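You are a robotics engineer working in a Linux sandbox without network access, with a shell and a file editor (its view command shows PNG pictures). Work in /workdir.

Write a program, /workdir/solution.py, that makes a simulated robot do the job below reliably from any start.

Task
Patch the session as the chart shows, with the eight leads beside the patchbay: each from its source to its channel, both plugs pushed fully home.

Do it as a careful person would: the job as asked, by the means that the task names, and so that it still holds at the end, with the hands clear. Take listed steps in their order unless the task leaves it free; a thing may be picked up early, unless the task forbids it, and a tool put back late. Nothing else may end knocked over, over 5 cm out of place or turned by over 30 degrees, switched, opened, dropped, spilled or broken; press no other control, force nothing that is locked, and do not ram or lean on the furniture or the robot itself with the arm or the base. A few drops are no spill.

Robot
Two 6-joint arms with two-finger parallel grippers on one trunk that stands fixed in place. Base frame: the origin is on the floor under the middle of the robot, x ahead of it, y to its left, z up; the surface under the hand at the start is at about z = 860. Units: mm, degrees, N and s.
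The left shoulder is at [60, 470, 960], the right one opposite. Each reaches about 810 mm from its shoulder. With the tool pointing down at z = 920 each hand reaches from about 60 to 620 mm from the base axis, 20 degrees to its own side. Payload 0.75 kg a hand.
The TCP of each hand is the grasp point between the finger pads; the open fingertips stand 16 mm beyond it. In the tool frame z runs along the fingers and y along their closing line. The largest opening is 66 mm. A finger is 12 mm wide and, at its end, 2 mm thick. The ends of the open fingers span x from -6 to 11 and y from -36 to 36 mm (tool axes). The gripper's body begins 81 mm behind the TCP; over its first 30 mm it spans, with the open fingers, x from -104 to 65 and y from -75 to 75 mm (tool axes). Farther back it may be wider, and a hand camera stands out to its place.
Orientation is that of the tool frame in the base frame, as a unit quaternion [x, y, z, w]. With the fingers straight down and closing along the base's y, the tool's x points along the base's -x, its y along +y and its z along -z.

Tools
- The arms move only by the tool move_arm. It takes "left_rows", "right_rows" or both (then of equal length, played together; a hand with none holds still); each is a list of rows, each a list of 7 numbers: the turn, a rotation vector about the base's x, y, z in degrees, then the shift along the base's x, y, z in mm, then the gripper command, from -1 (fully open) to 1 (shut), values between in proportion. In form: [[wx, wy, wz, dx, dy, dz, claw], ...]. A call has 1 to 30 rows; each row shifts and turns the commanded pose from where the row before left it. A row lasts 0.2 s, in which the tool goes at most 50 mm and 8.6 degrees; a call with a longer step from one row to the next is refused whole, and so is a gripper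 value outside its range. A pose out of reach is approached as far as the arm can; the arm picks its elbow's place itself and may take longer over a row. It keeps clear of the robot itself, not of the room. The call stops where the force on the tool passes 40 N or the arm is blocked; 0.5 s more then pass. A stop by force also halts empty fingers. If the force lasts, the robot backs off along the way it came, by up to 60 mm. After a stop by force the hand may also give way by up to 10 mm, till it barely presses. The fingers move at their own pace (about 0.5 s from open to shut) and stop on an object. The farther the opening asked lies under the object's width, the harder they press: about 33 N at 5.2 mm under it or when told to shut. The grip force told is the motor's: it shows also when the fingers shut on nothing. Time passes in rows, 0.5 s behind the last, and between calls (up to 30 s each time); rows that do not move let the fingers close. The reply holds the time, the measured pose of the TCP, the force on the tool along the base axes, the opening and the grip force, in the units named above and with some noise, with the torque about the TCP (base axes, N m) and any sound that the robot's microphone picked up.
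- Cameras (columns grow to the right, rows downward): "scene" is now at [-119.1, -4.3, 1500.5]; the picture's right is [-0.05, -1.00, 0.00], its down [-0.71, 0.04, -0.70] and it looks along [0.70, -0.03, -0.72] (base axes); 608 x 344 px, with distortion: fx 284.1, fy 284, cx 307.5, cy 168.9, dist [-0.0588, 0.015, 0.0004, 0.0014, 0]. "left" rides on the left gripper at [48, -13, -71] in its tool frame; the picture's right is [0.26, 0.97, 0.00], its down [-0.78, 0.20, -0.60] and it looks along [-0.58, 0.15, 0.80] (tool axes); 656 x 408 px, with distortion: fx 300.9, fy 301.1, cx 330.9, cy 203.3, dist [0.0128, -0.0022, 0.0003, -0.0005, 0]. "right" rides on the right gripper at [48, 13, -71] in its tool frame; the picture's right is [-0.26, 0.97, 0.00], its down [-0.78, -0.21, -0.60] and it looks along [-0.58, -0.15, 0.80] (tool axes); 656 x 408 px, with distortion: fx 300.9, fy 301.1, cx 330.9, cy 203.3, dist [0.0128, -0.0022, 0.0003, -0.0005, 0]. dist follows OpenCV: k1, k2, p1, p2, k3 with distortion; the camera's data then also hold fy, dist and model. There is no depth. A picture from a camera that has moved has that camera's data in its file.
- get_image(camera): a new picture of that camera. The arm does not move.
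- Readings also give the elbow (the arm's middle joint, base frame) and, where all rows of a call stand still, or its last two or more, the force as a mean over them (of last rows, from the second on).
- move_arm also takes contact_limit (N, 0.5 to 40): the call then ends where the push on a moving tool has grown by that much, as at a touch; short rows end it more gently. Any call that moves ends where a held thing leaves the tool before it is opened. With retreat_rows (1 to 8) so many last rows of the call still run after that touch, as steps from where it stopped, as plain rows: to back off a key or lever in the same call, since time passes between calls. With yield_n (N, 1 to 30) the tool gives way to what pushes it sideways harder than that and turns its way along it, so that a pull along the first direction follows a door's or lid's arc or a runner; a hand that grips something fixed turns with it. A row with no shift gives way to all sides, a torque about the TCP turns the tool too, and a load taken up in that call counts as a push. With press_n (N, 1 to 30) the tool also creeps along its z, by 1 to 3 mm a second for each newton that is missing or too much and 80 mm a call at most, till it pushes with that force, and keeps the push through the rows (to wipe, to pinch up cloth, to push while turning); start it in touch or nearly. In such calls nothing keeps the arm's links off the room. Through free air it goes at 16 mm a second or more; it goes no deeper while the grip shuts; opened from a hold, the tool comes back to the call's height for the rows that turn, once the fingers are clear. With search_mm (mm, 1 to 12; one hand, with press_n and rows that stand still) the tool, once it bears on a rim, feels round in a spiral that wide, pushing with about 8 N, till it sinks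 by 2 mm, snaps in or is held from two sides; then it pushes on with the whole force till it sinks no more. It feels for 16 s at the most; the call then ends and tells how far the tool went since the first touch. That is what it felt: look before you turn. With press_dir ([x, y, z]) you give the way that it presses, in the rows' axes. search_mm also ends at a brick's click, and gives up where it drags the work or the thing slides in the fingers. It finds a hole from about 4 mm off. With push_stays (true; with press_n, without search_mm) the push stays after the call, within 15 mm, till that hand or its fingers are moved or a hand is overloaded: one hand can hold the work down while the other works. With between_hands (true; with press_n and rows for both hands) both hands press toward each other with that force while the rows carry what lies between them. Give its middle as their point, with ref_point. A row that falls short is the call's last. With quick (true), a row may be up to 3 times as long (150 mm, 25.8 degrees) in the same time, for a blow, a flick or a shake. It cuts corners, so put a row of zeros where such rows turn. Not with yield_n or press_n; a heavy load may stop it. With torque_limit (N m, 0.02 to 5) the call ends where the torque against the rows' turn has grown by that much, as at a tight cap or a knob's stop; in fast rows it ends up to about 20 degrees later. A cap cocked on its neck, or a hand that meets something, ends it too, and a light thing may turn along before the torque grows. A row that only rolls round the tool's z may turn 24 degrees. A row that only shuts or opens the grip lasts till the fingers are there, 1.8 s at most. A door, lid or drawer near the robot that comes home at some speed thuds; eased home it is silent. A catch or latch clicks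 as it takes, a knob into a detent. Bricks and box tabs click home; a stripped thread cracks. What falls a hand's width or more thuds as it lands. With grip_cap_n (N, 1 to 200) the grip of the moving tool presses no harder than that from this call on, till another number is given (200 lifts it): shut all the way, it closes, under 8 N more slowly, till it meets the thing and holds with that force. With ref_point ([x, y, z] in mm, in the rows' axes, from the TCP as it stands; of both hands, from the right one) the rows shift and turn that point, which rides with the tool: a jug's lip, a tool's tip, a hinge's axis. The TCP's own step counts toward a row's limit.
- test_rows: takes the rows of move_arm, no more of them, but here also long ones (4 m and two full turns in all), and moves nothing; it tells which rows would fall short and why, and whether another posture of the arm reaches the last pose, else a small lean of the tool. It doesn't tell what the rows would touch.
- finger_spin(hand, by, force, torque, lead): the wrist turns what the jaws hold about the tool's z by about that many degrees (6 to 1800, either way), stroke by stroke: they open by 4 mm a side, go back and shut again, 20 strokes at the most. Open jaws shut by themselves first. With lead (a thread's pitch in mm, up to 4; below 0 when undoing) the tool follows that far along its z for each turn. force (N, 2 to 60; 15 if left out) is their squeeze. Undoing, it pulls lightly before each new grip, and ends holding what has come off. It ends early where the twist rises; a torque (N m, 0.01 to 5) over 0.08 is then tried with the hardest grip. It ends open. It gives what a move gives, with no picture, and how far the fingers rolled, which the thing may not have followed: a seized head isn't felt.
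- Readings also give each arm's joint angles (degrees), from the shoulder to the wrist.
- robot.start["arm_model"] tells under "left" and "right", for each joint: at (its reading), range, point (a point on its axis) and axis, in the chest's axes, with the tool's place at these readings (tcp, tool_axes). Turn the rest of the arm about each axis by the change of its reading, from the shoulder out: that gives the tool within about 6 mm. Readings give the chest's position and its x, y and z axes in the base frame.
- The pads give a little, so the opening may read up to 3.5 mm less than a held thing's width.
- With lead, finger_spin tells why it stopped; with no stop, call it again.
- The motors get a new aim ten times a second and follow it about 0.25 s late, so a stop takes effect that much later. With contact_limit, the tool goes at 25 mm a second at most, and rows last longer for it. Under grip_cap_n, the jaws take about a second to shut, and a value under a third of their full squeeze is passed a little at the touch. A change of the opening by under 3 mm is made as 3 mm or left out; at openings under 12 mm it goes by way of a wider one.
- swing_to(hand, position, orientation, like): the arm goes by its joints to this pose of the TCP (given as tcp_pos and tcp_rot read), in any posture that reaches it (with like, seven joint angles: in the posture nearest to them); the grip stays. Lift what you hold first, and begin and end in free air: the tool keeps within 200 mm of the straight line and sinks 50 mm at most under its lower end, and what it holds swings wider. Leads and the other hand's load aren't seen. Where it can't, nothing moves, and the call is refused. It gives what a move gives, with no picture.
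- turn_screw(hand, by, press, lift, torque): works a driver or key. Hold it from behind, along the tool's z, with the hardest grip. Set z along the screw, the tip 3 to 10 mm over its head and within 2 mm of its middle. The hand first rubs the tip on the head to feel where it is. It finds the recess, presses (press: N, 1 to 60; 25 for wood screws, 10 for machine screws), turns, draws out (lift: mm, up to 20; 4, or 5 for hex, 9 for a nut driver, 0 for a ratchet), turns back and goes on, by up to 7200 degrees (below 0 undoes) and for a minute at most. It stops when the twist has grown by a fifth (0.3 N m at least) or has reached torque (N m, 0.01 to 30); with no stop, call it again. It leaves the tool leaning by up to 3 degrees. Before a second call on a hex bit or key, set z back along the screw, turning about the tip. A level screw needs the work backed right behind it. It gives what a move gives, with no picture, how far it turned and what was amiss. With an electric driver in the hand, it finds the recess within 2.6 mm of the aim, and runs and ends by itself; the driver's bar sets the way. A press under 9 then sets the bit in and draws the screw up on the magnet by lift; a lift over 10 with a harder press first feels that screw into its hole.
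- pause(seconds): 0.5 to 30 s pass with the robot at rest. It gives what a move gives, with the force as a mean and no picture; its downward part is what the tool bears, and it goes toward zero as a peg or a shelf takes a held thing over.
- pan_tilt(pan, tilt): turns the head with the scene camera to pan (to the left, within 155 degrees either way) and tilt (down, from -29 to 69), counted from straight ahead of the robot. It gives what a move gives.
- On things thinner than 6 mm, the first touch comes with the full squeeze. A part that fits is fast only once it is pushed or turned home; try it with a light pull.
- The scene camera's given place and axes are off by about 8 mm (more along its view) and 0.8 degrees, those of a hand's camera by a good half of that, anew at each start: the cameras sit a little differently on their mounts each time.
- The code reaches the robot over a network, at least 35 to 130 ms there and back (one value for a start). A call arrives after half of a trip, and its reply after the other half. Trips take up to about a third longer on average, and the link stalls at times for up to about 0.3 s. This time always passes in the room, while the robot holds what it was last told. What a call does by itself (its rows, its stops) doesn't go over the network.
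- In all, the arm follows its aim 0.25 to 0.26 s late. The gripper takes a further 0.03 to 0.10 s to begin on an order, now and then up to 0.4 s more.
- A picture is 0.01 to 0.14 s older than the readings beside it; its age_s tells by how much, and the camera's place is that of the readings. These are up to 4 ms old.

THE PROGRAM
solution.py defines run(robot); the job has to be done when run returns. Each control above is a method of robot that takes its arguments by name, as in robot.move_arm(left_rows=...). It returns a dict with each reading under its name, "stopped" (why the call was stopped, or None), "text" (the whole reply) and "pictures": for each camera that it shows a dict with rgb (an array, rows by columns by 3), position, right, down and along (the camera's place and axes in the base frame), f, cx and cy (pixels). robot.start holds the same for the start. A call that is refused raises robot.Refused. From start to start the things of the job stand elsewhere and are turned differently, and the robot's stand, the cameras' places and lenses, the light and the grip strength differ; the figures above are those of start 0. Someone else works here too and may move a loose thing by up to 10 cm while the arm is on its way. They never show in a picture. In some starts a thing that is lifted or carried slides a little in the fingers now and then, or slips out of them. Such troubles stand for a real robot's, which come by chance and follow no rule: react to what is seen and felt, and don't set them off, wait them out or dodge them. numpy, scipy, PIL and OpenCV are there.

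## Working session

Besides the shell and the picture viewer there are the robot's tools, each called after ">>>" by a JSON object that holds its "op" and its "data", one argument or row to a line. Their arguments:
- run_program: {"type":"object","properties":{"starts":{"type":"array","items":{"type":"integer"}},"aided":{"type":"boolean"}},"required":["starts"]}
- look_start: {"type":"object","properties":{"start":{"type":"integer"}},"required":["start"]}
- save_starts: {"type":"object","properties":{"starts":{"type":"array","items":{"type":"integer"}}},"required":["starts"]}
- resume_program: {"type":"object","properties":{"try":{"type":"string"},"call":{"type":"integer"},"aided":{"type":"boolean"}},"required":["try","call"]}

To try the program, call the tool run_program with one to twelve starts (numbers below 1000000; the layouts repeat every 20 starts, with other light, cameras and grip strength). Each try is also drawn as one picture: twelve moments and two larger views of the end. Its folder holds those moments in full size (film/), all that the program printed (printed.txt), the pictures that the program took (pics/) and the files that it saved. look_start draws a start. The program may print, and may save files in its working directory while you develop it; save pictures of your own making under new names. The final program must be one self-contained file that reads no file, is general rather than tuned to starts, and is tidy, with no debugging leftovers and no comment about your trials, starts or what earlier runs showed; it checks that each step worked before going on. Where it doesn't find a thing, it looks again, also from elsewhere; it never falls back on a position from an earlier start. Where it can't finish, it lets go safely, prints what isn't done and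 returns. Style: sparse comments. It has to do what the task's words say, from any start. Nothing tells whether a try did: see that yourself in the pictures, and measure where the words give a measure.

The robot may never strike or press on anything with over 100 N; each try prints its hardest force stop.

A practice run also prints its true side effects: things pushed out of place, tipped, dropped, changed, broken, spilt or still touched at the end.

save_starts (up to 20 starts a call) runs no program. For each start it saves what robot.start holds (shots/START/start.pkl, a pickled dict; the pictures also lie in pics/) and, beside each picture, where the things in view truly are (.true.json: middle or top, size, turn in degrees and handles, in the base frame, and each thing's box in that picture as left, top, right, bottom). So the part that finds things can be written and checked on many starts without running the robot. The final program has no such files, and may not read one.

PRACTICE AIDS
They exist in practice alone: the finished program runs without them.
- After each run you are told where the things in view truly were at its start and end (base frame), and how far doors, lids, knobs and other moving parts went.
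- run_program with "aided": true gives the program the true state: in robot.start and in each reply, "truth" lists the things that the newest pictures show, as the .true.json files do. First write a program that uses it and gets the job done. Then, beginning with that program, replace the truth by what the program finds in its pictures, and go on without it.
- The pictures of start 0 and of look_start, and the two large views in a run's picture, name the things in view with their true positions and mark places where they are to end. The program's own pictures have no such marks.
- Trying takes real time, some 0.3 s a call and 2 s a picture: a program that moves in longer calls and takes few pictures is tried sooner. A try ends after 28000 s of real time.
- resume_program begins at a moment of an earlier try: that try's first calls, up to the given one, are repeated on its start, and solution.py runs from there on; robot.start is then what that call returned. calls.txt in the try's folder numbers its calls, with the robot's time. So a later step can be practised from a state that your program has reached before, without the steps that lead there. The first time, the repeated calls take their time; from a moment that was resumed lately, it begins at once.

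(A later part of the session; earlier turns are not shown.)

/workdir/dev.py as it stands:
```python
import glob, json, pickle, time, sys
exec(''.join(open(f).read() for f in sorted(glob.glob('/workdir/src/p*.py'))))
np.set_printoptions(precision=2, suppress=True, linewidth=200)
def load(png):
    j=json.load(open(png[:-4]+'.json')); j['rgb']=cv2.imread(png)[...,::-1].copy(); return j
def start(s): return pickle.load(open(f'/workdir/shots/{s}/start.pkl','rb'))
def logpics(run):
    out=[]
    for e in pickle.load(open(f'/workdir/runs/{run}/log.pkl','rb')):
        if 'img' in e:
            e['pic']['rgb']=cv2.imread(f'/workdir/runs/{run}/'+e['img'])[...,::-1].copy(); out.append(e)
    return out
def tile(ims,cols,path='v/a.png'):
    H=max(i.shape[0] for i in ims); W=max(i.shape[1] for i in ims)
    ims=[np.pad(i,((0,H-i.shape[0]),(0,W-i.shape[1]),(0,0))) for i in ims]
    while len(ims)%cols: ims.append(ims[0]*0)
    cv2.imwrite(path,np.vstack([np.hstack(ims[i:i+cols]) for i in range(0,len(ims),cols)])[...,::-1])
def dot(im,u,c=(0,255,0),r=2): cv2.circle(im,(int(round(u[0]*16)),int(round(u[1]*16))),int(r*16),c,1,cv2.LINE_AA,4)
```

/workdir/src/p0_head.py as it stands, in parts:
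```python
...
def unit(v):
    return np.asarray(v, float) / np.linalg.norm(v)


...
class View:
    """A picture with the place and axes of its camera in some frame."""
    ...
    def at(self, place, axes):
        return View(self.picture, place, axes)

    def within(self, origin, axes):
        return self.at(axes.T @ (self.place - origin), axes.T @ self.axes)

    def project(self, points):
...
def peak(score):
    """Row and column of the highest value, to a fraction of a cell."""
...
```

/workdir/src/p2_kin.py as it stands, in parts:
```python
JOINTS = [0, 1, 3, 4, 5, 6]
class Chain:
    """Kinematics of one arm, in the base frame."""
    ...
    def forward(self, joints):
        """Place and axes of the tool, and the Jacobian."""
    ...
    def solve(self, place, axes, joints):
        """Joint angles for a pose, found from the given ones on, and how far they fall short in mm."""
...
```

View /workdir/v/a.png

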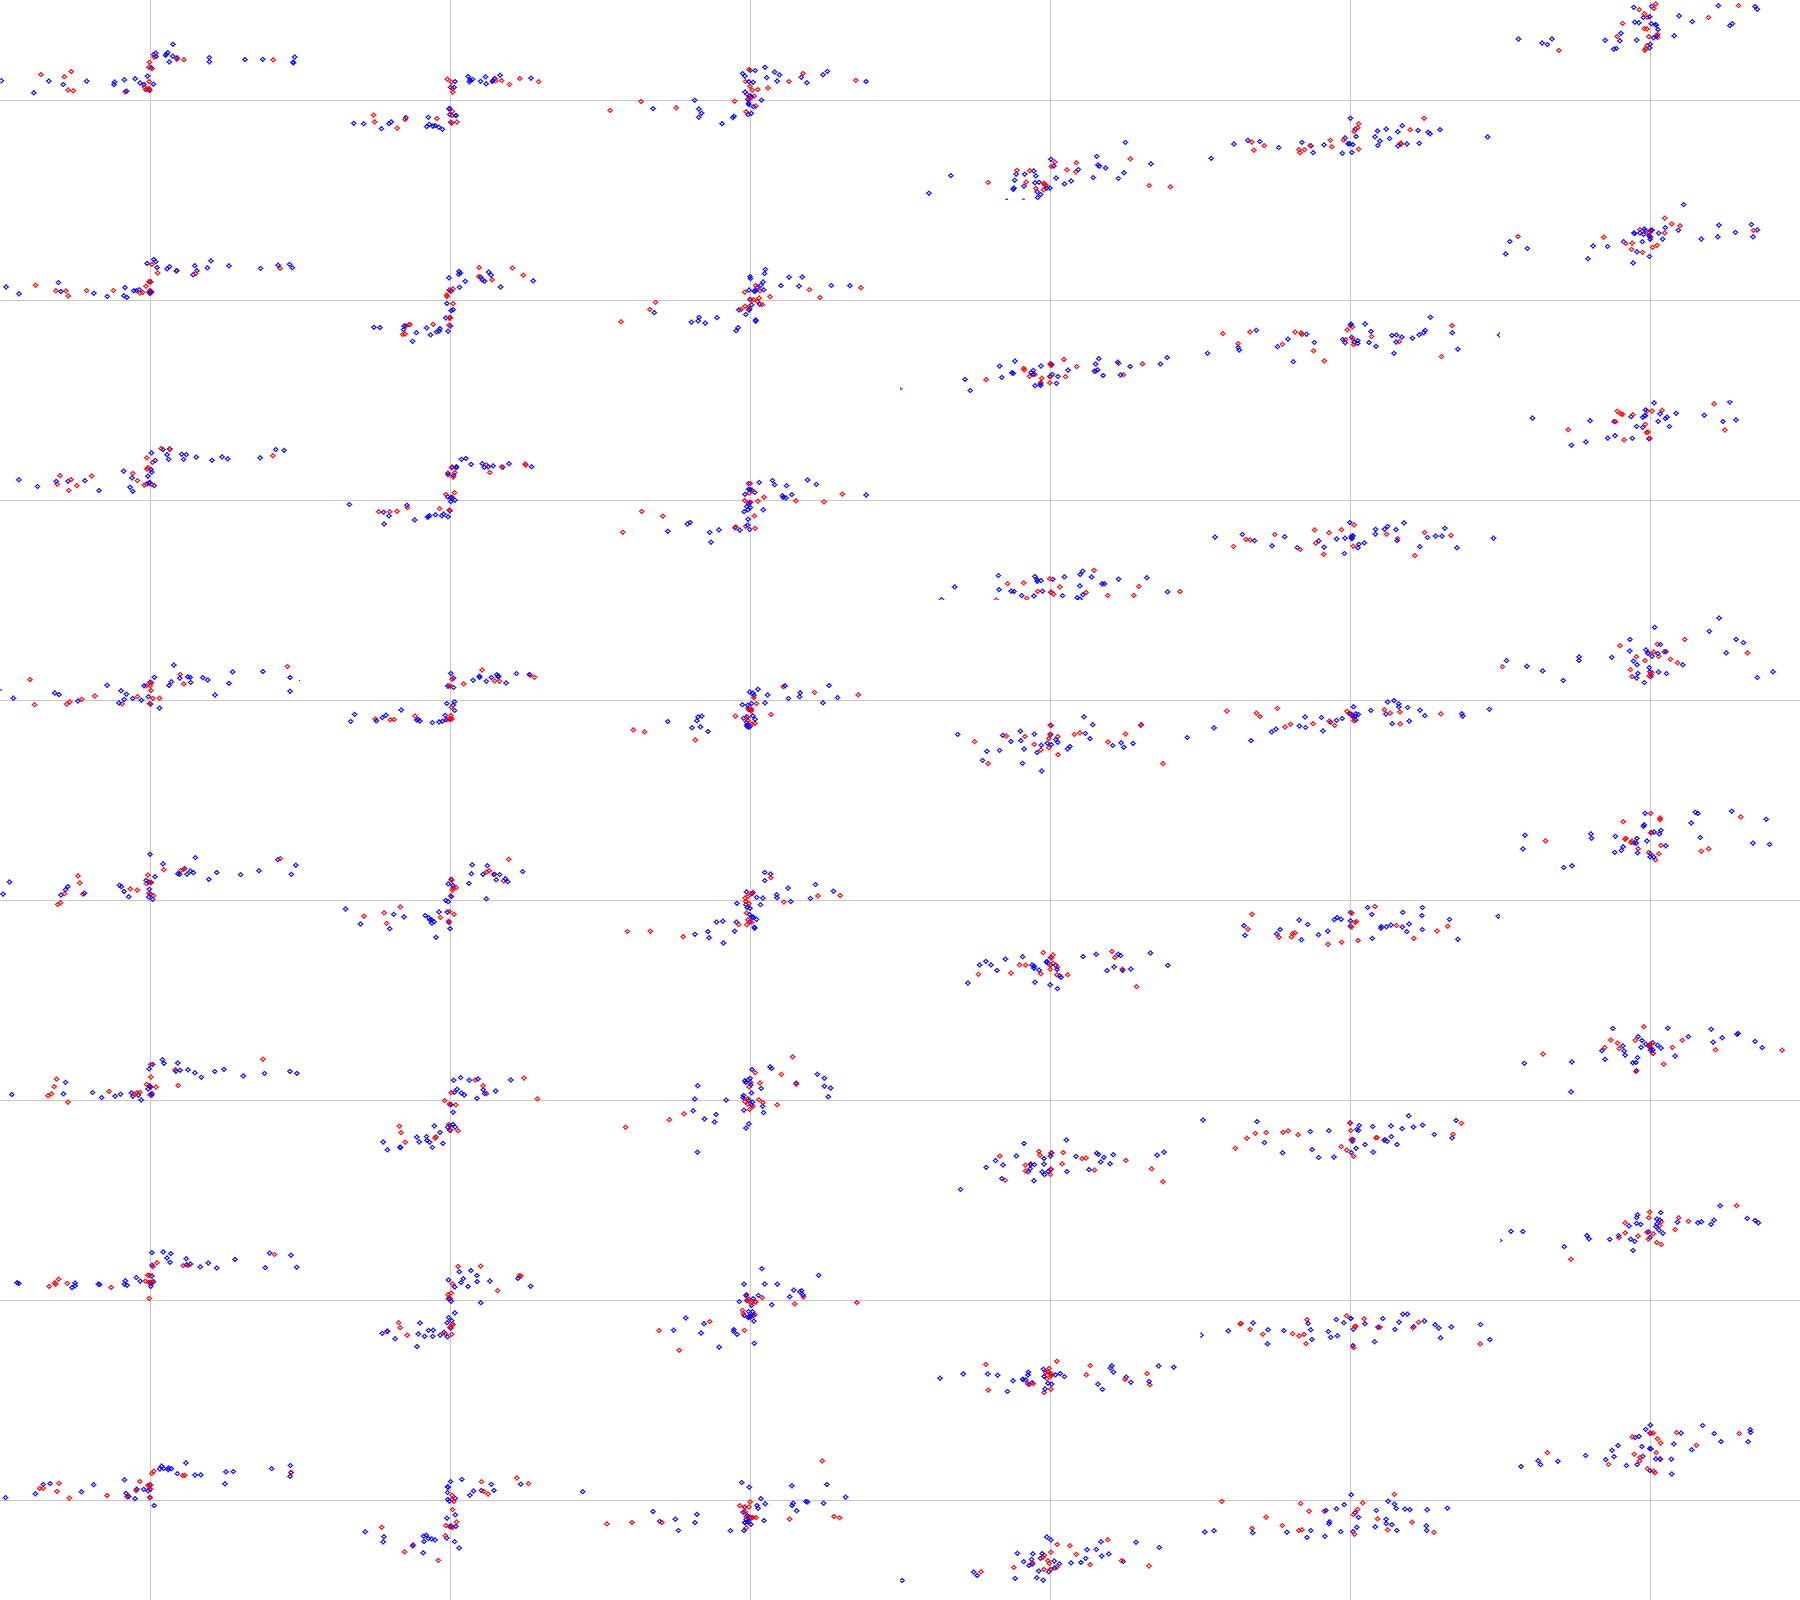

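```bash
cd /workdir; cat > t3.py <<'EOF'
from dev import *
B=np.array([.29,.6,.4,.12,.1,.2])
for s in (0,3):
    m,cp,ca,log=pickle.load(open(f'runs/009_start{s}/fr.pkl','rb'))
    for h in ('left',):
        K=Chain(m[h],np.array(cp),ca); C=[];Q=[];t=[];G=[]
        for e in log:
            r=e['r']; q0=np.radians(np.array(r[h+'_joint angles'])[JOINTS]); G.append(q0)
            Q.append(K.solve(np.array(r[h+'_tcp_pos']),Rotation.from_quat(r[h+'_tcp_rot']).as_matrix(),q0)[0]); C.append(K.solve(*e['cmd'][h],q0)[0]); t.append(r['clock'])
        C=np.degrees(C);Q=np.degrees(Q); G=np.degrees(G)
        print((Q-G).std(0),(Q-G).mean(0))
        for i in range(1,22):
            r=log[i]['r']
            print(i,log[i]['n'],log[i]['hold'],'dC',C[i]-C[i-1],'dG',G[i]-G[i-1],'E',C[i]-G[i],r[h+'_contact_force'])
EOF
python t3.py
```

```text
[0.04 0.05 0.06 0.08 0.07 0.09] [-0.01 -0.02 -0.03  0.02  0.06 -0.01]
1 2 0 dC [ 0.05  1.98 -1.57  1.97 -0.83 -0.34] dG [ 0.   0.9 -0.5  1.4 -0.7 -0.4] E [ 0.39  0.58 -0.56 -1.12 -1.08  1.52] [-5.2, 5.7, -2.4]
2 2 0 dC [ 0.87 -2.24  1.7  -3.3   1.54  0.44] dG [ 0.1 -1.1  0.5 -2.2  1.2  0. ] E [ 1.16 -0.56  0.64 -2.22 -0.75  1.96] [8.0, -5.7, 0.2]
3 2 2 dC [-1.39  1.06 -0.69  1.19 -1.73 -0.38] dG [-0.5  0.   0.2  0.6 -1.5 -0.1] E [ 0.27  0.5  -0.25 -1.63 -0.98  1.69] [-4.3, 2.4, -0.2]
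4 2 0 dC [-0.35 -1.47  1.25 -0.48  0.98  1.62] dG [-0.5 -0.3  0.3 -0.3  1.1  1.5] E [ 0.41 -0.67  0.71 -1.81 -1.1   1.8 ] [4.9, -7.6, 1.1]
5 2 0 dC [ 2.86  1.65 -0.52 -0.37 -1.45  0.72] dG [ 2.3  0.6  0.2 -0.2 -1.7  0.3] E [ 0.97  0.38 -0.01 -1.98 -0.85  2.23] [-2.2, 3.7, 1.1]
6 2 2 dC [-1.99 -2.06  0.16  1.76  1.81 -0.9 ] dG [-1.3 -1.3  0.   1.3  1.4 -0.1] E [ 0.29 -0.38  0.15 -1.52 -0.44  1.43] [4.9, -7.6, 0.7]
7 1 0 dC [0. 0. 0. 0. 0. 0.] dG [0. 0. 0. 0. 0. 0.] E [ 0.29 -0.38  0.15 -1.52 -0.44  1.43] [3.7, -7.5, 0.1]
8 1 4 dC [-0. -0.  0.  0.  0. -0.] dG [0.  0.  0.1 0.  0.  0. ] E [ 0.29 -0.38  0.05 -1.52 -0.44  1.43] [4.1, -5.9, -0.4]
9 2 0 dC [-1.33  1.16 -0.46 -2.    0.08 -0.18] dG [-1.5  0.3 -0.1 -1.5  0.5 -0.6] E [ 0.45  0.48 -0.31 -2.02 -0.86  1.85] [-6.1, 4.8, -3.1]
10 2 0 dC [ 1.55 -0.75  1.07  1.25 -0.37 -0.28] dG [ 1.1  0.   0.2  0.5 -0.1  0.2] E [ 0.9  -0.28  0.56 -1.27 -1.13  1.37] [5.5, -5.4, 3.5]
11 2 2 dC [-1.81  2.08 -0.15  1.24 -1.39  0.62] dG [-1.5  1.3  0.1  2.1 -1.5 -0.1] E [ 0.59  0.5   0.31 -2.13 -1.01  2.09] [-0.9, -1.7, 3.8]
12 2 0 dC [ 0.68 -2.58  0.19 -0.25  2.41 -1.41] dG [ 0.3 -1.4  0.  -0.5  2.3 -0.6] E [ 0.98 -0.68  0.5  -1.89 -0.9   1.28] [4.8, -4.2, -0.7]
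13 2 0 dC [ 0.23 -0.21 -0.59 -0.4  -0.11 -0.53] dG [ 0.1 -0.4  0.  -0.3  0.  -0.8] E [ 1.11 -0.48 -0.09 -1.98 -1.02  1.55] [4.1, -3.2, -1.7]
14 2 2 dC [-0.16  1.77  0.45  0.68 -1.92  0.56] dG [ 0.   0.8  0.   0.4 -1.8  0. ] E [ 0.95  0.49  0.36 -1.7  -1.13  2.11] [-1.1, 1.6, 0.4]
15 2 0 dC [ 2.53 -0.73 -0.46 -3.39  1.74  1.89] dG [ 2.4  0.   0.  -2.9  1.4  1.7] E [ 1.08 -0.24 -0.1  -2.19 -0.79  2.3 ] [2.2, 0.5, -3.2]
16 2 0 dC [-0.82  1.42  0.06  1.38 -0.01 -2.65] dG [-0.2  0.7  0.   1.1  0.1 -1.8] E [ 0.46  0.47 -0.05 -1.91 -0.9   1.45] [-4.0, 2.5, -0.7]
17 2 2 dC [ 0.01 -2.3   0.46 -0.23 -1.1   0.29] dG [ 0.  -1.3  0.  -0.1 -0.9  0. ] E [ 0.47 -0.53  0.42 -2.04 -1.11  1.74] [4.2, -5.4, -0.6]
18 2 0 dC [-0.39  0.32 -1.2  -0.44 -0.32  0.29] dG [-0.4  0.  -0.3 -0.2 -0.5 -0.1] E [ 0.48 -0.2  -0.49 -2.28 -0.92  2.14] [-2.5, 0.6, -4.3]
19 2 0 dC [-2.27  1.49 -0.24  2.37  1.34 -0.08] dG [-2.   0.8 -0.3  1.7  1.   0.4] E [ 0.21  0.48 -0.42 -1.61 -0.58  1.66] [-6.7, 4.3, -3.2]
20 1 0 dC [-0. -0.  0.  0. -0. -0.] dG [-0.1  0.   0.   0.1  0.1  0. ] E [ 0.31  0.48 -0.42 -1.71 -0.68  1.66] [-6.4, 4.5, -1.9]
21 1 4 dC [-0.  0. -0.  0.  0. -0.] dG [ 0.   0.1 -0.1  0.   0.   0. ] E [ 0.31  0.38 -0.32 -1.71 -0.68  1.66] [-6.4, 4.1, -2.0]
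[0.04 0.04 0.05 0.08 0.07 0.1 ] [ 0.03  0.05 -0.    0.01 -0.04 -0.01]
1 2 0 dC [ 0.05  1.98 -1.57  1.97 -0.83 -0.34] dG [-0.1  0.7 -0.1  1.6 -1.3 -0.4] E [ 0.57  0.63 -0.88 -1.33 -0.62  1.32] [-6.7, 6.5, -2.6]
2 2 0 dC [ 0.87 -2.24  1.7  -3.3   1.54  0.44] dG [ 0.6 -0.9  0.5 -2.7  1.4 -0.2] E [ 0.83 -0.71  0.32 -1.92 -0.48  1.96] [7.8, -6.1, 0.6]
3 2 2 dC [-1.39  1.06 -0.69  1.19 -1.73 -0.38] dG [-1.2  0.   0.   1.3 -1.3 -0.2] E [ 0.64  0.35 -0.37 -2.03 -0.91  1.78] [-7.0, 4.4, -1.3]
4 2 0 dC [-0.35 -1.47  1.25 -0.48  0.98  1.62] dG [-0.1 -0.3  0.2 -0.7  0.7  1.1] E [ 0.38 -0.82  0.68 -1.82 -0.63  2.3 ] [7.6, -7.6, 1.4]
5 2 0 dC [ 2.86  1.65 -0.52 -0.37 -1.45  0.72] dG [ 2.3  0.3  0.1 -0.2 -1.2  1. ] E [ 0.95  0.53  0.06 -1.98 -0.88  2.02] [-1.2, 2.3, 2.1]
6 2 2 dC [-1.99 -2.06  0.16  1.76  1.81 -0.9 ] dG [-1.2 -1.   0.1  1.2  1.6 -0.1] E [ 0.16 -0.53  0.13 -1.43 -0.67  1.22] [5.2, -7.2, -0.2]
7 1 0 dC [-0. -0.  0.  0. -0. -0.] dG [-0.1  0.   0.   0.1  0.   0. ] E [ 0.26 -0.53  0.13 -1.53 -0.67  1.22] [4.8, -6.6, -0.7]
8 1 4 dC [ 0.  0. -0. -0.  0.  0.] dG [ 0.  -0.1  0.   0.   0.   0. ] E [ 0.26 -0.43  0.13 -1.53 -0.67  1.22] [4.2, -7.3, -0.7]
9 2 0 dC [-1.33  1.16 -0.46 -2.    0.08 -0.18] dG [-1.3  0.6 -0.2 -1.5  0.4 -0.5] E [ 0.23  0.12 -0.13 -2.03 -0.99  1.54] [-7.4, 5.6, -3.5]
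10 2 0 dC [ 1.55 -0.75  1.07  1.25 -0.37 -0.28] dG [ 0.7  0.   0.2  0.9 -0.6 -0.1] E [ 1.07 -0.63  0.73 -1.67 -0.76  1.36] [6.2, -6.1, 2.0]
11 2 2 dC [-1.81  2.08 -0.15  1.24 -1.39  0.62] dG [-1.2  1.   0.5  1.3 -1.6  0. ] E [ 0.47  0.45  0.09 -1.74 -0.54  1.98] [-1.9, -0.1, 2.7]
12 2 0 dC [ 0.68 -2.58  0.19 -0.25  2.41 -1.41] dG [ 0.2 -1.6  0.1 -0.3  2.3 -0.6] E [ 0.95 -0.53  0.18 -1.69 -0.43  1.17] [7.5, -6.9, 1.5]
13 2 0 dC [ 0.23 -0.21 -0.59 -0.4  -0.11 -0.53] dG [ 0.  -0.4  0.   0.   0.1 -0.9] E [ 1.18 -0.34 -0.41 -2.09 -0.65  1.54] [5.5, -3.7, -1.9]
14 2 2 dC [-0.16  1.77  0.45  0.68 -1.92  0.56] dG [ 0.3  0.7  0.   0.1 -1.8  0.1] E [ 0.72  0.73  0.03 -1.5  -0.77  2.  ] [1.4, 0.4, 4.3]
15 2 0 dC [ 2.53 -0.73 -0.46 -3.39  1.74  1.89] dG [ 2.3  0.   0.  -2.9  1.1  1.8] E [ 0.95  0.   -0.43 -1.99 -0.12  2.1 ] [-0.2, 1.1, -2.2]
16 2 0 dC [-0.82  1.42  0.06  1.38 -0.01 -2.65] dG [ 0.1  0.9  0.   0.7  0.7 -1.4] E [ 0.03  0.52 -0.37 -1.31 -0.84  0.85] [-6.5, 4.1, -3.0]
17 2 2 dC [ 0.01 -2.3   0.46 -0.23 -1.1   0.29] dG [-0.3 -1.5  0.1  0.4 -1.2 -0.4] E [ 0.34 -0.28 -0.01 -1.94 -0.74  1.54] [4.2, -7.0, 0.2]
18 2 0 dC [-0.39  0.32 -1.2  -0.44 -0.32  0.29] dG [-0.5  0.  -0.7 -0.3 -0.2  0. ] E [ 0.45  0.04 -0.51 -2.08 -0.85  1.83] [-5.3, 3.6, -4.1]
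19 2 0 dC [-2.27  1.49 -0.24  2.37  1.34 -0.08] dG [-2.3  0.9 -0.2  1.9  0.9  0. ] E [ 0.48  0.63 -0.55 -1.61 -0.41  1.75] [-4.7, 3.4, -2.1]
20 1 0 dC [0. 0. 0. 0. 0. 0.] dG [0. 0. 0. 0. 0. 0.] E [ 0.48  0.63 -0.55 -1.61 -0.41  1.75] [-6.2, 3.9, -1.2]
21 1 4 dC [ 0. -0.  0. -0. -0.  0.] dG [ 0.   0.  -0.1  0.   0.   0. ] E [ 0.48  0.63 -0.45 -1.61 -0.41  1.75] [-4.9, 3.4, -1.9]
```

```bash
cd /workdir; cat > t3.py <<'EOF'
from dev import *
for s in (0,1,3,8):
    m,cp,ca,log=pickle.load(open(f'runs/009_start{s}/fr.pkl','rb'))
    for h in ('left','right'):
        K=Chain(m[h],np.array(cp),ca); E=[];T=[];Q=[];Fs=[];Tq=[]
        for e in log[:-4]:
            r=e['r']; q0=np.radians(np.array(r[h+'_joint angles'])[JOINTS])
            q=K.solve(np.array(r[h+'_tcp_pos']),Rotation.from_quat(r[h+'_tcp_rot']).as_matrix(),q0)[0]/2+q0/2
            E.append(np.degrees(K.solve(*e['cmd'][h],q0)[0]-q)); J=K.forward(q)[2]; J[:3]/=1000; Q.append(np.degrees(q))
            T.append(-J.T@np.r_[r[h+'_contact_force'],r[h+'_torque']])
        E=np.array(E);T=np.array(T);D=np.diff(Q,axis=0)
        txt=''
        for j in range(6):
            k,c=np.polyfit(T[:,j],E[:,j],1); up=T[1:][D[:,j]>.15,j]; dn=T[1:][D[:,j]<-.15,j]
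            txt+=' | k%.2f r%.2f up %.2f(%.2f) dn %.2f(%.2f)'%(k,np.std(E[:,j]-k*T[:,j]-c),up.mean(),up.std(),dn.mean(),dn.std())
        print(s,h[0],txt)
EOF
python t3.py
```

```text
0 l  | k0.59 r0.21 up 0.35(0.25) dn -0.44(0.31) | k0.27 r0.40 up 0.38(0.88) dn -0.75(0.78) | k0.17 r0.18 up 1.80(0.91) dn -2.43(0.57) | k-0.13 r0.29 up -0.03(0.17) dn -0.03(0.19) | k0.02 r0.21 up 0.51(1.14) dn -0.22(1.05) | k1.88 r0.30 up 0.08(0.04) dn -0.06(0.11)
0 r  | k0.51 r0.19 up 0.31(0.21) dn -0.39(0.28) | k0.31 r0.45 up 0.58(1.06) dn -1.05(1.01) | k0.16 r0.20 up 2.02(0.99) dn -2.31(1.14) | k0.07 r0.20 up -0.05(0.15) dn -0.03(0.18) | k0.02 r0.23 up 0.54(1.33) dn -0.09(1.19) | k1.99 r0.20 up 0.07(0.04) dn -0.06(0.06)
1 l  | k0.62 r0.22 up 0.35(0.28) dn -0.35(0.22) | k0.28 r0.43 up 0.52(0.95) dn -0.75(0.93) | k0.18 r0.20 up 1.94(0.98) dn -2.26(0.88) | k0.05 r0.24 up -0.02(0.16) dn 0.00(0.20) | k0.01 r0.20 up 0.58(1.13) dn -0.07(1.20) | k1.97 r0.28 up 0.10(0.06) dn -0.10(0.05)
1 r  | k0.38 r0.24 up 0.25(0.28) dn -0.20(0.30) | k0.30 r0.38 up 0.28(0.80) dn -0.69(0.76) | k0.17 r0.15 up 1.96(0.89) dn -1.97(0.90) | k0.38 r0.26 up 0.06(0.21) dn -0.01(0.18) | k0.03 r0.19 up 0.45(1.10) dn -0.20(0.92) | k0.95 r0.34 up 0.08(0.07) dn -0.07(0.09)
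3 l  | k0.50 r0.22 up 0.30(0.22) dn -0.38(0.24) | k0.26 r0.44 up 0.44(1.03) dn -0.82(0.91) | k0.17 r0.23 up 2.32(0.85) dn -2.62(0.82) | k0.22 r0.21 up -0.10(0.16) dn 0.02(0.14) | k0.00 r0.23 up 0.42(1.33) dn -0.14(1.20) | k1.78 r0.29 up 0.10(0.05) dn -0.08(0.07)
3 r  | k0.46 r0.26 up 0.34(0.29) dn -0.27(0.29) | k0.29 r0.47 up 0.49(1.03) dn -0.93(1.01) | k0.13 r0.34 up 1.77(1.20) dn -2.39(0.88) | k0.27 r0.24 up 0.02(0.12) dn -0.00(0.15) | k0.03 r0.26 up 0.70(1.37) dn -0.22(1.14) | k1.41 r0.27 up 0.06(0.05) dn -0.04(0.06)
8 l  | k0.50 r0.18 up 0.44(0.27) dn -0.37(0.28) | k0.25 r0.52 up 0.58(1.13) dn -0.84(0.87) | k0.17 r0.22 up 2.17(1.09) dn -2.92(0.77) | k0.11 r0.17 up -0.01(0.14) dn 0.03(0.18) | k-0.03 r0.20 up 0.28(1.43) dn -0.17(1.29) | k2.34 r0.18 up 0.07(0.04) dn -0.06(0.06)
8 r  | k0.50 r0.20 up 0.23(0.25) dn -0.23(0.22) | k0.31 r0.47 up 0.40(1.15) dn -1.12(1.10) | k0.11 r0.26 up 1.75(1.23) dn -2.28(0.91) | k-0.04 r0.26 up 0.03(0.09) dn -0.02(0.14) | k0.08 r0.27 up 0.60(1.53) dn -0.20(1.27) | k1.72 r0.30 up 0.09(0.04) dn -0.07(0.05)
```

```bash
cd /workdir; sed -i "s/T.append(-J.T@np.r_\[r\[h+'_contact_force'\],r\[h+'_torque'\]\])/T.append(-np.r_[J[:3,:3].T@r[h+'_contact_force'],J[3:,3:].T@r[h+'_torque']])/" t3.py; python t3.py; cat > t4.py <<'EOF'
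from dev import *
for s in (0,1,3,8):
    m,cp,ca,log=pickle.load(open(f'runs/009_start{s}/fr.pkl','rb'))
    for h in ('left',):
        K=Chain(m[h],np.array(cp),ca); E=[];W=[]
        for e in log[:-4]:
            r=e['r']; q0=np.radians(np.array(r[h+'_joint angles'])[JOINTS])
            q=K.solve(np.array(r[h+'_tcp_pos']),Rotation.from_quat(r[h+'_tcp_rot']).as_matrix(),q0)[0]/2+q0/2
            E.append(np.degrees(K.solve(*e['cmd'][h],q0)[0]-q)); J=K.forward(q)[2]; J[:3]/=1000
            W.append(np.r_[-J[:3,:3].T@r[h+'_contact_force'],-J[3:,3:].T@r[h+'_torque'],1])
        E=np.array(E);W=np.array(W); A=np.linalg.lstsq(W,E,rcond=None)[0]; print(A.T,(E-W@A).std(0))
EOF
python t4.py
```

```text
0 l  | k0.55 r0.21 up 0.35(0.24) dn -0.45(0.35) | k0.26 r0.39 up 0.38(0.88) dn -0.78(0.79) | k0.17 r0.18 up 1.79(0.87) dn -2.41(0.54) | k1.46 r0.26 up 0.05(0.07) dn -0.05(0.08) | k0.98 r0.18 up 0.11(0.04) dn -0.11(0.09) | k1.88 r0.30 up 0.08(0.04) dn -0.06(0.11)
0 r  | k0.47 r0.20 up 0.31(0.26) dn -0.37(0.30) | k0.31 r0.45 up 0.61(1.05) dn -1.10(1.02) | k0.15 r0.21 up 1.97(1.01) dn -2.26(1.16) | k1.06 r0.18 up 0.04(0.06) dn -0.03(0.06) | k0.59 r0.22 up 0.08(0.07) dn -0.08(0.10) | k1.99 r0.20 up 0.07(0.04) dn -0.06(0.06)
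1 l  | k0.53 r0.24 up 0.36(0.32) dn -0.33(0.24) | k0.29 r0.43 up 0.55(0.92) dn -0.76(0.93) | k0.18 r0.20 up 1.94(0.97) dn -2.21(0.87) | k1.23 r0.23 up 0.04(0.07) dn -0.02(0.07) | k0.58 r0.19 up 0.06(0.09) dn -0.11(0.08) | k1.97 r0.28 up 0.10(0.06) dn -0.10(0.05)
1 r  | k0.26 r0.26 up 0.24(0.35) dn -0.20(0.36) | k0.30 r0.38 up 0.30(0.80) dn -0.70(0.71) | k0.17 r0.16 up 1.90(0.89) dn -1.92(0.93) | k1.10 r0.25 up 0.06(0.06) dn -0.04(0.08) | k0.84 r0.17 up 0.11(0.05) dn -0.09(0.07) | k0.95 r0.34 up 0.08(0.07) dn -0.07(0.09)
3 l  | k0.43 r0.23 up 0.33(0.25) dn -0.40(0.27) | k0.26 r0.44 up 0.44(1.05) dn -0.83(0.89) | k0.17 r0.24 up 2.30(0.87) dn -2.59(0.82) | k0.99 r0.20 up 0.02(0.08) dn -0.01(0.06) | k0.93 r0.21 up 0.09(0.06) dn -0.10(0.08) | k1.78 r0.29 up 0.10(0.05) dn -0.08(0.07)
3 r  | k0.43 r0.26 up 0.35(0.29) dn -0.28(0.29) | k0.30 r0.46 up 0.54(1.02) dn -0.95(0.97) | k0.13 r0.35 up 1.73(1.14) dn -2.31(0.88) | k1.78 r0.21 up 0.06(0.05) dn -0.05(0.05) | k0.16 r0.26 up 0.08(0.09) dn -0.13(0.10) | k1.42 r0.27 up 0.06(0.05) dn -0.04(0.06)
8 l  | k0.48 r0.19 up 0.45(0.28) dn -0.35(0.29) | k0.24 r0.52 up 0.60(1.15) dn -0.81(0.91) | k0.16 r0.23 up 2.20(1.14) dn -2.90(0.78) | k0.97 r0.16 up 0.04(0.04) dn -0.01(0.08) | k0.47 r0.20 up 0.07(0.08) dn -0.10(0.08) | k2.34 r0.18 up 0.07(0.04) dn -0.06(0.06)
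8 r  | k0.47 r0.21 up 0.22(0.28) dn -0.23(0.22) | k0.31 r0.46 up 0.45(1.16) dn -1.15(1.10) | k0.11 r0.26 up 1.74(1.22) dn -2.21(0.89) | k1.20 r0.24 up 0.08(0.04) dn -0.03(0.06) | k0.76 r0.27 up 0.10(0.07) dn -0.14(0.09) | k1.71 r0.30 up 0.09(0.04) dn -0.07(0.05)
[[ 0.69  0.02 -0.01  2.21 -0.29 -2.07  0.76]
 [ 0.02  0.49 -0.22  1.01  0.33 -0.77  0.09]
 [ 0.01  0.08  0.14 -1.14  0.39  0.98  0.19]
 [-0.13  0.04  0.01  1.49  0.33 -0.05 -1.91]
 [ 0.01 -0.01  0.01  1.43  0.99 -1.34 -0.98]
 [ 0.14 -0.05 -0.   -1.86 -0.6   3.03  1.85]] [0.19 0.11 0.15 0.24 0.16 0.26]
[[ 0.65 -0.04  0.    1.27  0.16 -1.86  0.76]
 [ 0.03  0.51 -0.25  1.04  0.12 -0.49  0.47]
 [ 0.03  0.06  0.16 -1.1   0.56  0.11 -0.16]
 [-0.05  0.13 -0.03  2.23  0.07 -0.86 -2.2 ]
 [-0.09  0.03 -0.01  0.4   0.63  0.34 -0.95]
 [ 0.09 -0.08  0.02 -1.84 -0.04  2.94  2.  ]] [0.2  0.12 0.17 0.18 0.17 0.25]
[[ 0.57  0.04 -0.01  1.63 -0.1  -2.    0.53]
 [ 0.06  0.51 -0.22 -0.93  0.21  0.72  0.25]
 [-0.09  0.09  0.16  1.08  0.54 -1.   -0.2 ]
 [ 0.02 -0.01  0.01  1.43  0.27 -0.43 -1.67]
 [ 0.1   0.01 -0.01 -0.63  1.    0.35 -0.65]
 [-0.06  0.   -0.02 -1.48 -0.23  2.94  1.55]] [0.21 0.19 0.2  0.19 0.2  0.28]
[[ 0.47  0.01  0.02 -0.21  0.28 -0.6   0.68]
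 [-0.01  0.5  -0.25  0.03 -0.19 -0.13 -0.01]
 [-0.04  0.05  0.16  0.49  1.08 -0.41 -0.14]
 [ 0.03  0.01 -0.    1.93 -0.17 -0.94 -1.94]
 [ 0.06  0.06 -0.02 -0.41  0.44  0.55 -0.68]
 [ 0.03 -0.02  0.   -1.32  0.27  2.99  1.77]] [0.17 0.21 0.19 0.15 0.18 0.17]
```

```bash
cd /workdir; cat > t4.py <<'EOF'
from dev import *
ims=[]
for s in (0,1,3,8):
    L=logpics(f'009_start{s}')
    for h in ('left','right'):
        E=[e for e in L if f'_{h[0]}_' in e['img']]
        for e in (E[-4],E[-2]):
            r=e['r']; v=View(e['pic']).within(np.array(r[h+'_tcp_pos']),Rotation.from_quat(r[h+'_tcp_rot']).as_matrix())
            if e is E[-4]: print(s,h,v.place,v.axes[:,2],v.focal,v.centre,r[h+'_finger_gap'])
            g=r[h+'_finger_gap']/2; k=3
            im=cv2.resize(v.rgb,None,fx=k,fy=k,interpolation=cv2.INTER_CUBIC); im=(255*(im/255.)**.6).astype(np.uint8)
            for sy in (-1,1):
                for x in (-6,11):
                    for y in (g,g+2): dot(im,(v.project([x,sy*y,16])+.5)*k-.5,(0,255,0) if x>0 else (255,0,0))
            ims.append(im[70*k:220*k,190*k:490*k])
tile(ims[:12],2)
EOF
python t4.py
```

```text
0 left [ 48.93 -13.45 -70.26] [-0.58  0.15  0.8 ] [300.9 301.1] [330.9 203.3] 65.9
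0 right [ 47.79  13.39 -70.9 ] [-0.58 -0.15  0.8 ] [300.9 301.1] [330.9 203.3] 65.9
1 left [ 47.61 -12.56 -70.71] [-0.58  0.15  0.8 ] [300.9 301.1] [330.9 203.3] 65.9
1 right [ 48.42  11.87 -70.34] [-0.58 -0.15  0.8 ] [300.9 301.1] [330.9 203.3] 65.9
3 left [ 50.14 -12.39 -68.78] [-0.58  0.15  0.8 ] [300.9 301.1] [330.9 203.3] 66.0
3 right [ 48.06  12.28 -70.42] [-0.58 -0.15  0.8 ] [300.9 301.1] [330.9 203.3] 66.0
8 left [ 48.53 -12.38 -70.32] [-0.58  0.15  0.8 ] [300.9 301.1] [330.9 203.3] 66.0
8 right [ 47.3   12.66 -70.15] [-0.57 -0.15  0.8 ] [300.9 301.1] [330.9 203.3] 66.0
```

View /workdir/v/a.png

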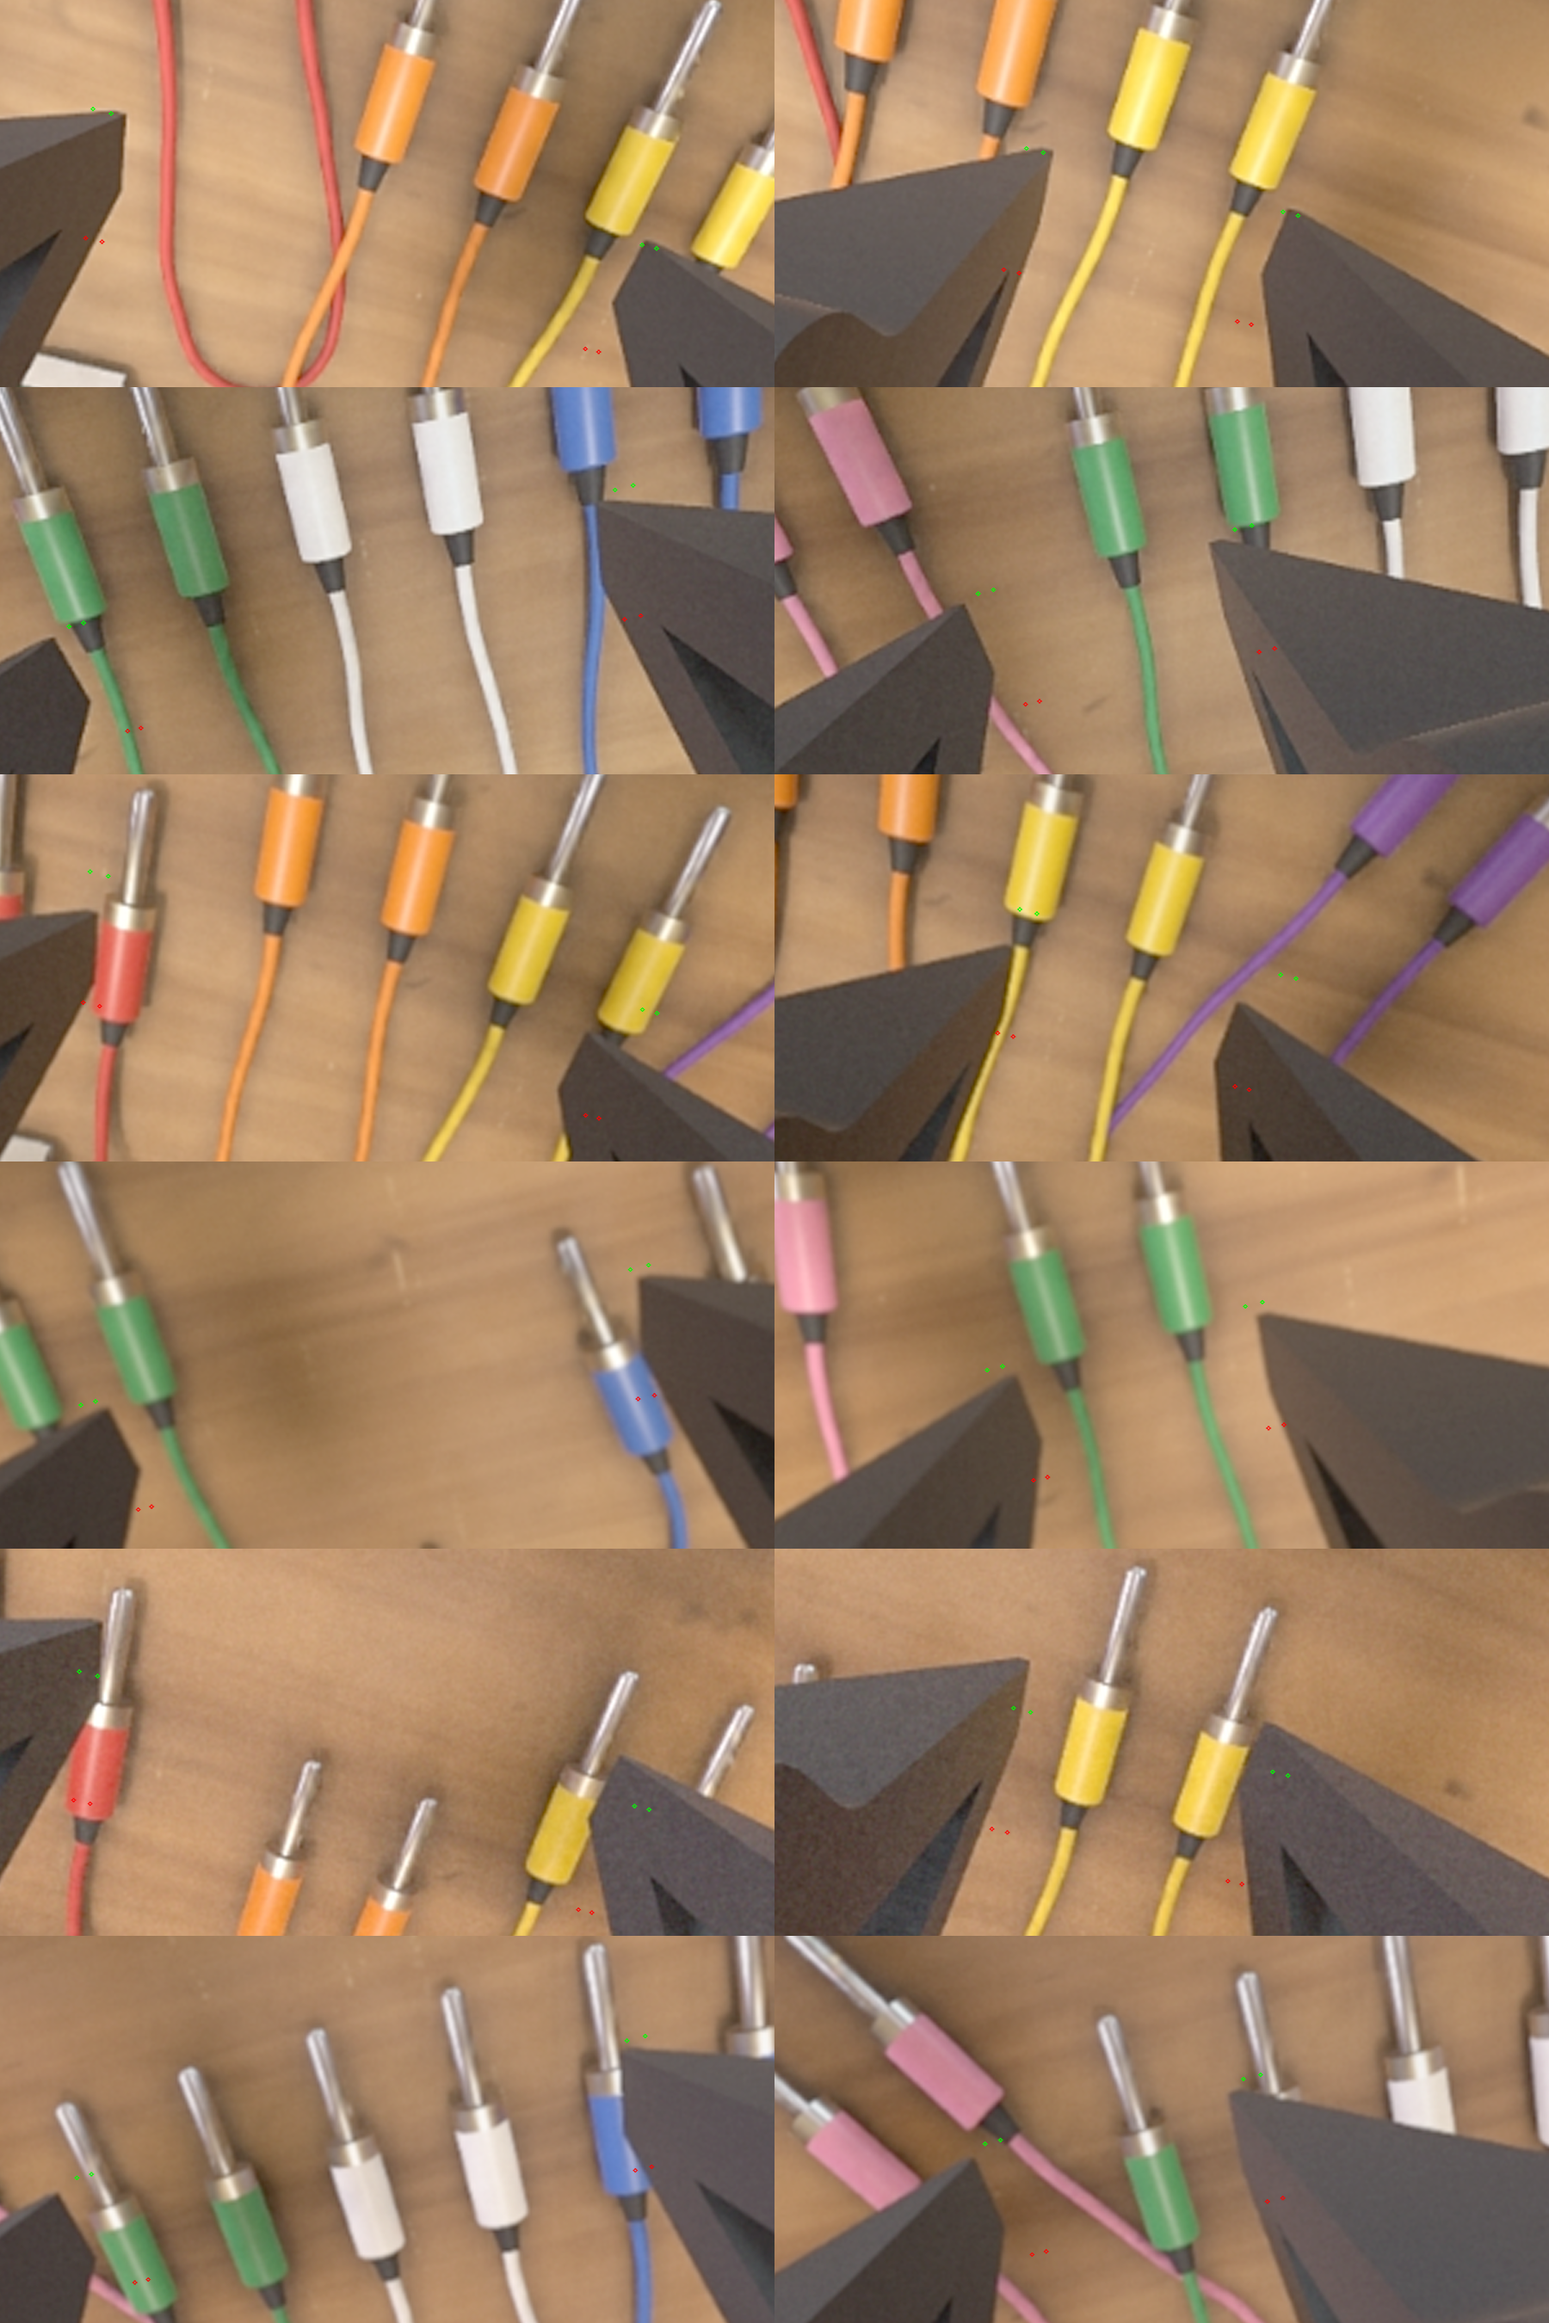

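```bash
cd /workdir; cat > src/p3_see.py <<'EOF'


def finger_corners(views, gap):
    """Pixels of the two fingertips' front corners, in views in the tool's frame, and the poorer match."""
    view, pixels, quality = views[0], [], 1.0
    image = np.log(np.max([v.rgb[..., 0] for v in views], 0).astype(np.float32) + 20)
    for side in (-1, 1):
        corner = np.array([11.0, side * gap / 2, 16.0])
        near = side * view.place[1] > 0
        at, *rays = view.project(corner + np.array([[0, 0, 0], [-11, 0, FINGER_END], [19, side * FINGER_BACK[near], -61]]))
        cells = np.stack(np.meshgrid(np.arange(-18, 19), np.arange(-18, 19)), -1)
        wedge = np.ones(cells.shape[:2], np.float32)
        for edge, other in (rays, rays[::-1]):
            normal = unit([at[1] - edge[1], edge[0] - at[0]])
            wedge *= np.clip(0.5 + cells @ normal * np.sign(normal @ (other - at)) / 2, 0, 1)
        u, v = np.round(at).astype(int)
        place, match = peak(cv2.matchTemplate(image[v - 63:v + 64, u - 63:u + 64], -wedge, cv2.TM_CCOEFF_NORMED))
        pixels.append(np.array([u, v]) + place[::-1] - 45)
        quality = min(quality, match)
    return np.array(pixels), quality


def mount_shift(views, gap):
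    """How far the camera truly sits from its given place, in the tool's frame; None if the fingers aren't seen."""
    pixels, quality = finger_corners(views, gap)
    corners = np.array([[11.0, -gap / 2, 16.0], [11.0, gap / 2, 16.0]])
    fit = least_squares(lambda shift: (views[0].project(corners - shift) - pixels).ravel(), np.zeros(3))
    return fit.x if quality > 0.7 and np.linalg.norm(fit.fun) < 5 and np.linalg.norm(fit.x) < 16 else None
FINGER_END=0; FINGER_BACK={True:22,False:22}
EOF
cat > t4.py <<'EOF'
from dev import *
import dev
D=[]
for run in sorted(glob.glob('runs/007_*'))+sorted(glob.glob('runs/009_*')):
    L=logpics(run[5:])
    for h in ('left','right'):
        E=[e for e in L if f'_{h[0]}_' in e['img'] and e['img'][-6:] in ('in.png','ut.png','_t.png')]
        V=[View(e['pic']).within(np.array(e['r'][h+'_tcp_pos']),Rotation.from_quat(e['r'][h+'_tcp_rot']).as_matrix()) for e in E]
        D.append((run,h,V))
for end in (-3,0,2):
  for b in (10,16,22,28,34):
    dev.FINGER_END=end; dev.FINGER_BACK={True:b,False:b}
    print(end,b,np.mean([finger_corners(V,66)[1] for _,_,V in D]))
dev.FINGER_END=0; dev.FINGER_BACK={True:22,False:22}
S=[];ims=[]
for run,h,V in D:
    px,q=finger_corners(V,66); s=mount_shift(V,66); print(run,h,V[0].place,round(q,2),s); S.append(s)
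    for p in px:
        u,v=p.astype(int); im=cv2.resize(V[0].rgb[v-20:v+20,u-20:u+20],None,fx=3,fy=3); dot(im,(p-[u-20,v-20]+.5)*3-.5); ims.append(im)
tile(ims,16); S=np.array([s for s in S if s is not None]); print(S.mean(0),S.std(0))
EOF
python t4.py
```

```text
-3 10 0.9165953751653433
-3 16 0.9173082839697599
-3 22 0.9170471709221601
-3 28 0.9166320748627186
-3 34 0.9163102209568024
0 10 0.9231957495212555
0 16 0.9234994351863861
0 22 0.9232626371085644
0 28 0.9226260185241699
0 34 0.9222412835806608
2 10 0.9203175082802773
2 16 0.9199958108365536
2 22 0.919478639960289
2 28 0.9186598360538483
2 34 0.9179474096745253
runs/007_start1 left [ 47.16 -12.54 -70.91] 0.95 [ 8.53  2.33 -6.46]
runs/007_start1 right [ 47.77  12.32 -70.26] 0.92 [ 2.38 -1.18 -0.77]
runs/007_start14 left [ 47.76 -11.81 -71.09] 0.97 [-0.45  3.14  2.87]
runs/007_start14 right [ 47.72  12.2  -70.73] 0.95 [ 1.32  3.23 -0.18]
runs/007_start16 left [ 48.82 -12.95 -69.87] 0.87 [ 5.2   1.9  -3.99]
runs/007_start16 right [ 45.01  12.45 -66.87] 0.95 None
runs/007_start17 left [ 47.33 -13.74 -69.49] 0.92 [ 4.44  0.85 -7.22]
runs/007_start17 right [ 47.98  13.25 -70.47] 0.9 [-3.7   1.    8.13]
runs/007_start18 left [ 44.94 -11.86 -68.27] 0.97 None
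runs/007_start18 right [ 48.14  12.6  -70.34] 0.96 [ 7.36 -4.65 -3.85]
runs/007_start19 left [ 47.41 -13.62 -70.7 ] 0.97 [1.22 5.07 3.65]
runs/007_start19 right [ 48.31  12.77 -70.36] 0.98 [-1.48 -2.7  -3.96]
runs/007_start3 left [ 50.15 -12.41 -69.02] 0.98 [-3.43  1.61 -6.79]
runs/007_start3 right [ 47.7   12.54 -70.3 ] 0.98 [-0.79  2.13  4.92]
runs/007_start4 left [ 47.42 -13.42 -70.9 ] 0.98 [ 6.02  2.64 -7.32]
runs/007_start4 right [ 48.26  13.   -70.53] 0.92 [-0.23 -4.1  -1.34]
runs/007_start6 left [ 47.99 -11.84 -70.63] 0.94 [ 1.69 -4.45 -3.09]
runs/007_start6 right [ 47.83  12.57 -70.39] 0.95 [ 9.03  5.76 -4.59]
runs/007_start7 left [ 47.33 -13.77 -70.31] 0.93 [ 3.31 -1.19 -3.62]
runs/007_start7 right [ 48.19  13.07 -70.12] 0.77 [-1.48  0.48  2.1 ]
runs/007_start8 left [ 48.9  -12.2  -70.48] 0.98 [-7.63  0.8   7.19]
runs/007_start8 right [ 47.53  12.92 -70.49] 0.97 [ 2.14 -2.23  0.91]
runs/007_start9 left [ 46.79 -12.79 -69.92] 0.93 [ 8.16 -3.14 -4.59]
runs/007_start9 right [ 48.69  13.64 -69.56] 0.94 [-1.69 -0.56 -7.94]
runs/009_start0 left [ 48.93 -13.45 -70.26] 0.89 [ 0.52 -1.28 -2.07]
runs/009_start0 right [ 47.79  13.39 -70.9 ] 0.82 [0.01 2.96 2.74]
runs/009_start1 left [ 47.61 -12.56 -70.71] 0.81 [ 8.2   2.53 -6.26]
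runs/009_start1 right [ 48.42  11.87 -70.34] 0.98 [ 1.64 -0.88 -0.49]
runs/009_start3 left [ 50.14 -12.39 -68.78] 0.93 [-3.45  1.51 -7.05]
runs/009_start3 right [ 48.06  12.28 -70.42] 0.92 [-1.03  1.99  5.26]
runs/009_start8 left [ 48.53 -12.38 -70.32] 0.87 [-7.13  0.83  7.04]
runs/009_start8 right [ 47.3   12.66 -70.15] 0.73 None
[ 1.33  0.5  -1.27] [4.39 2.66 4.81]
```

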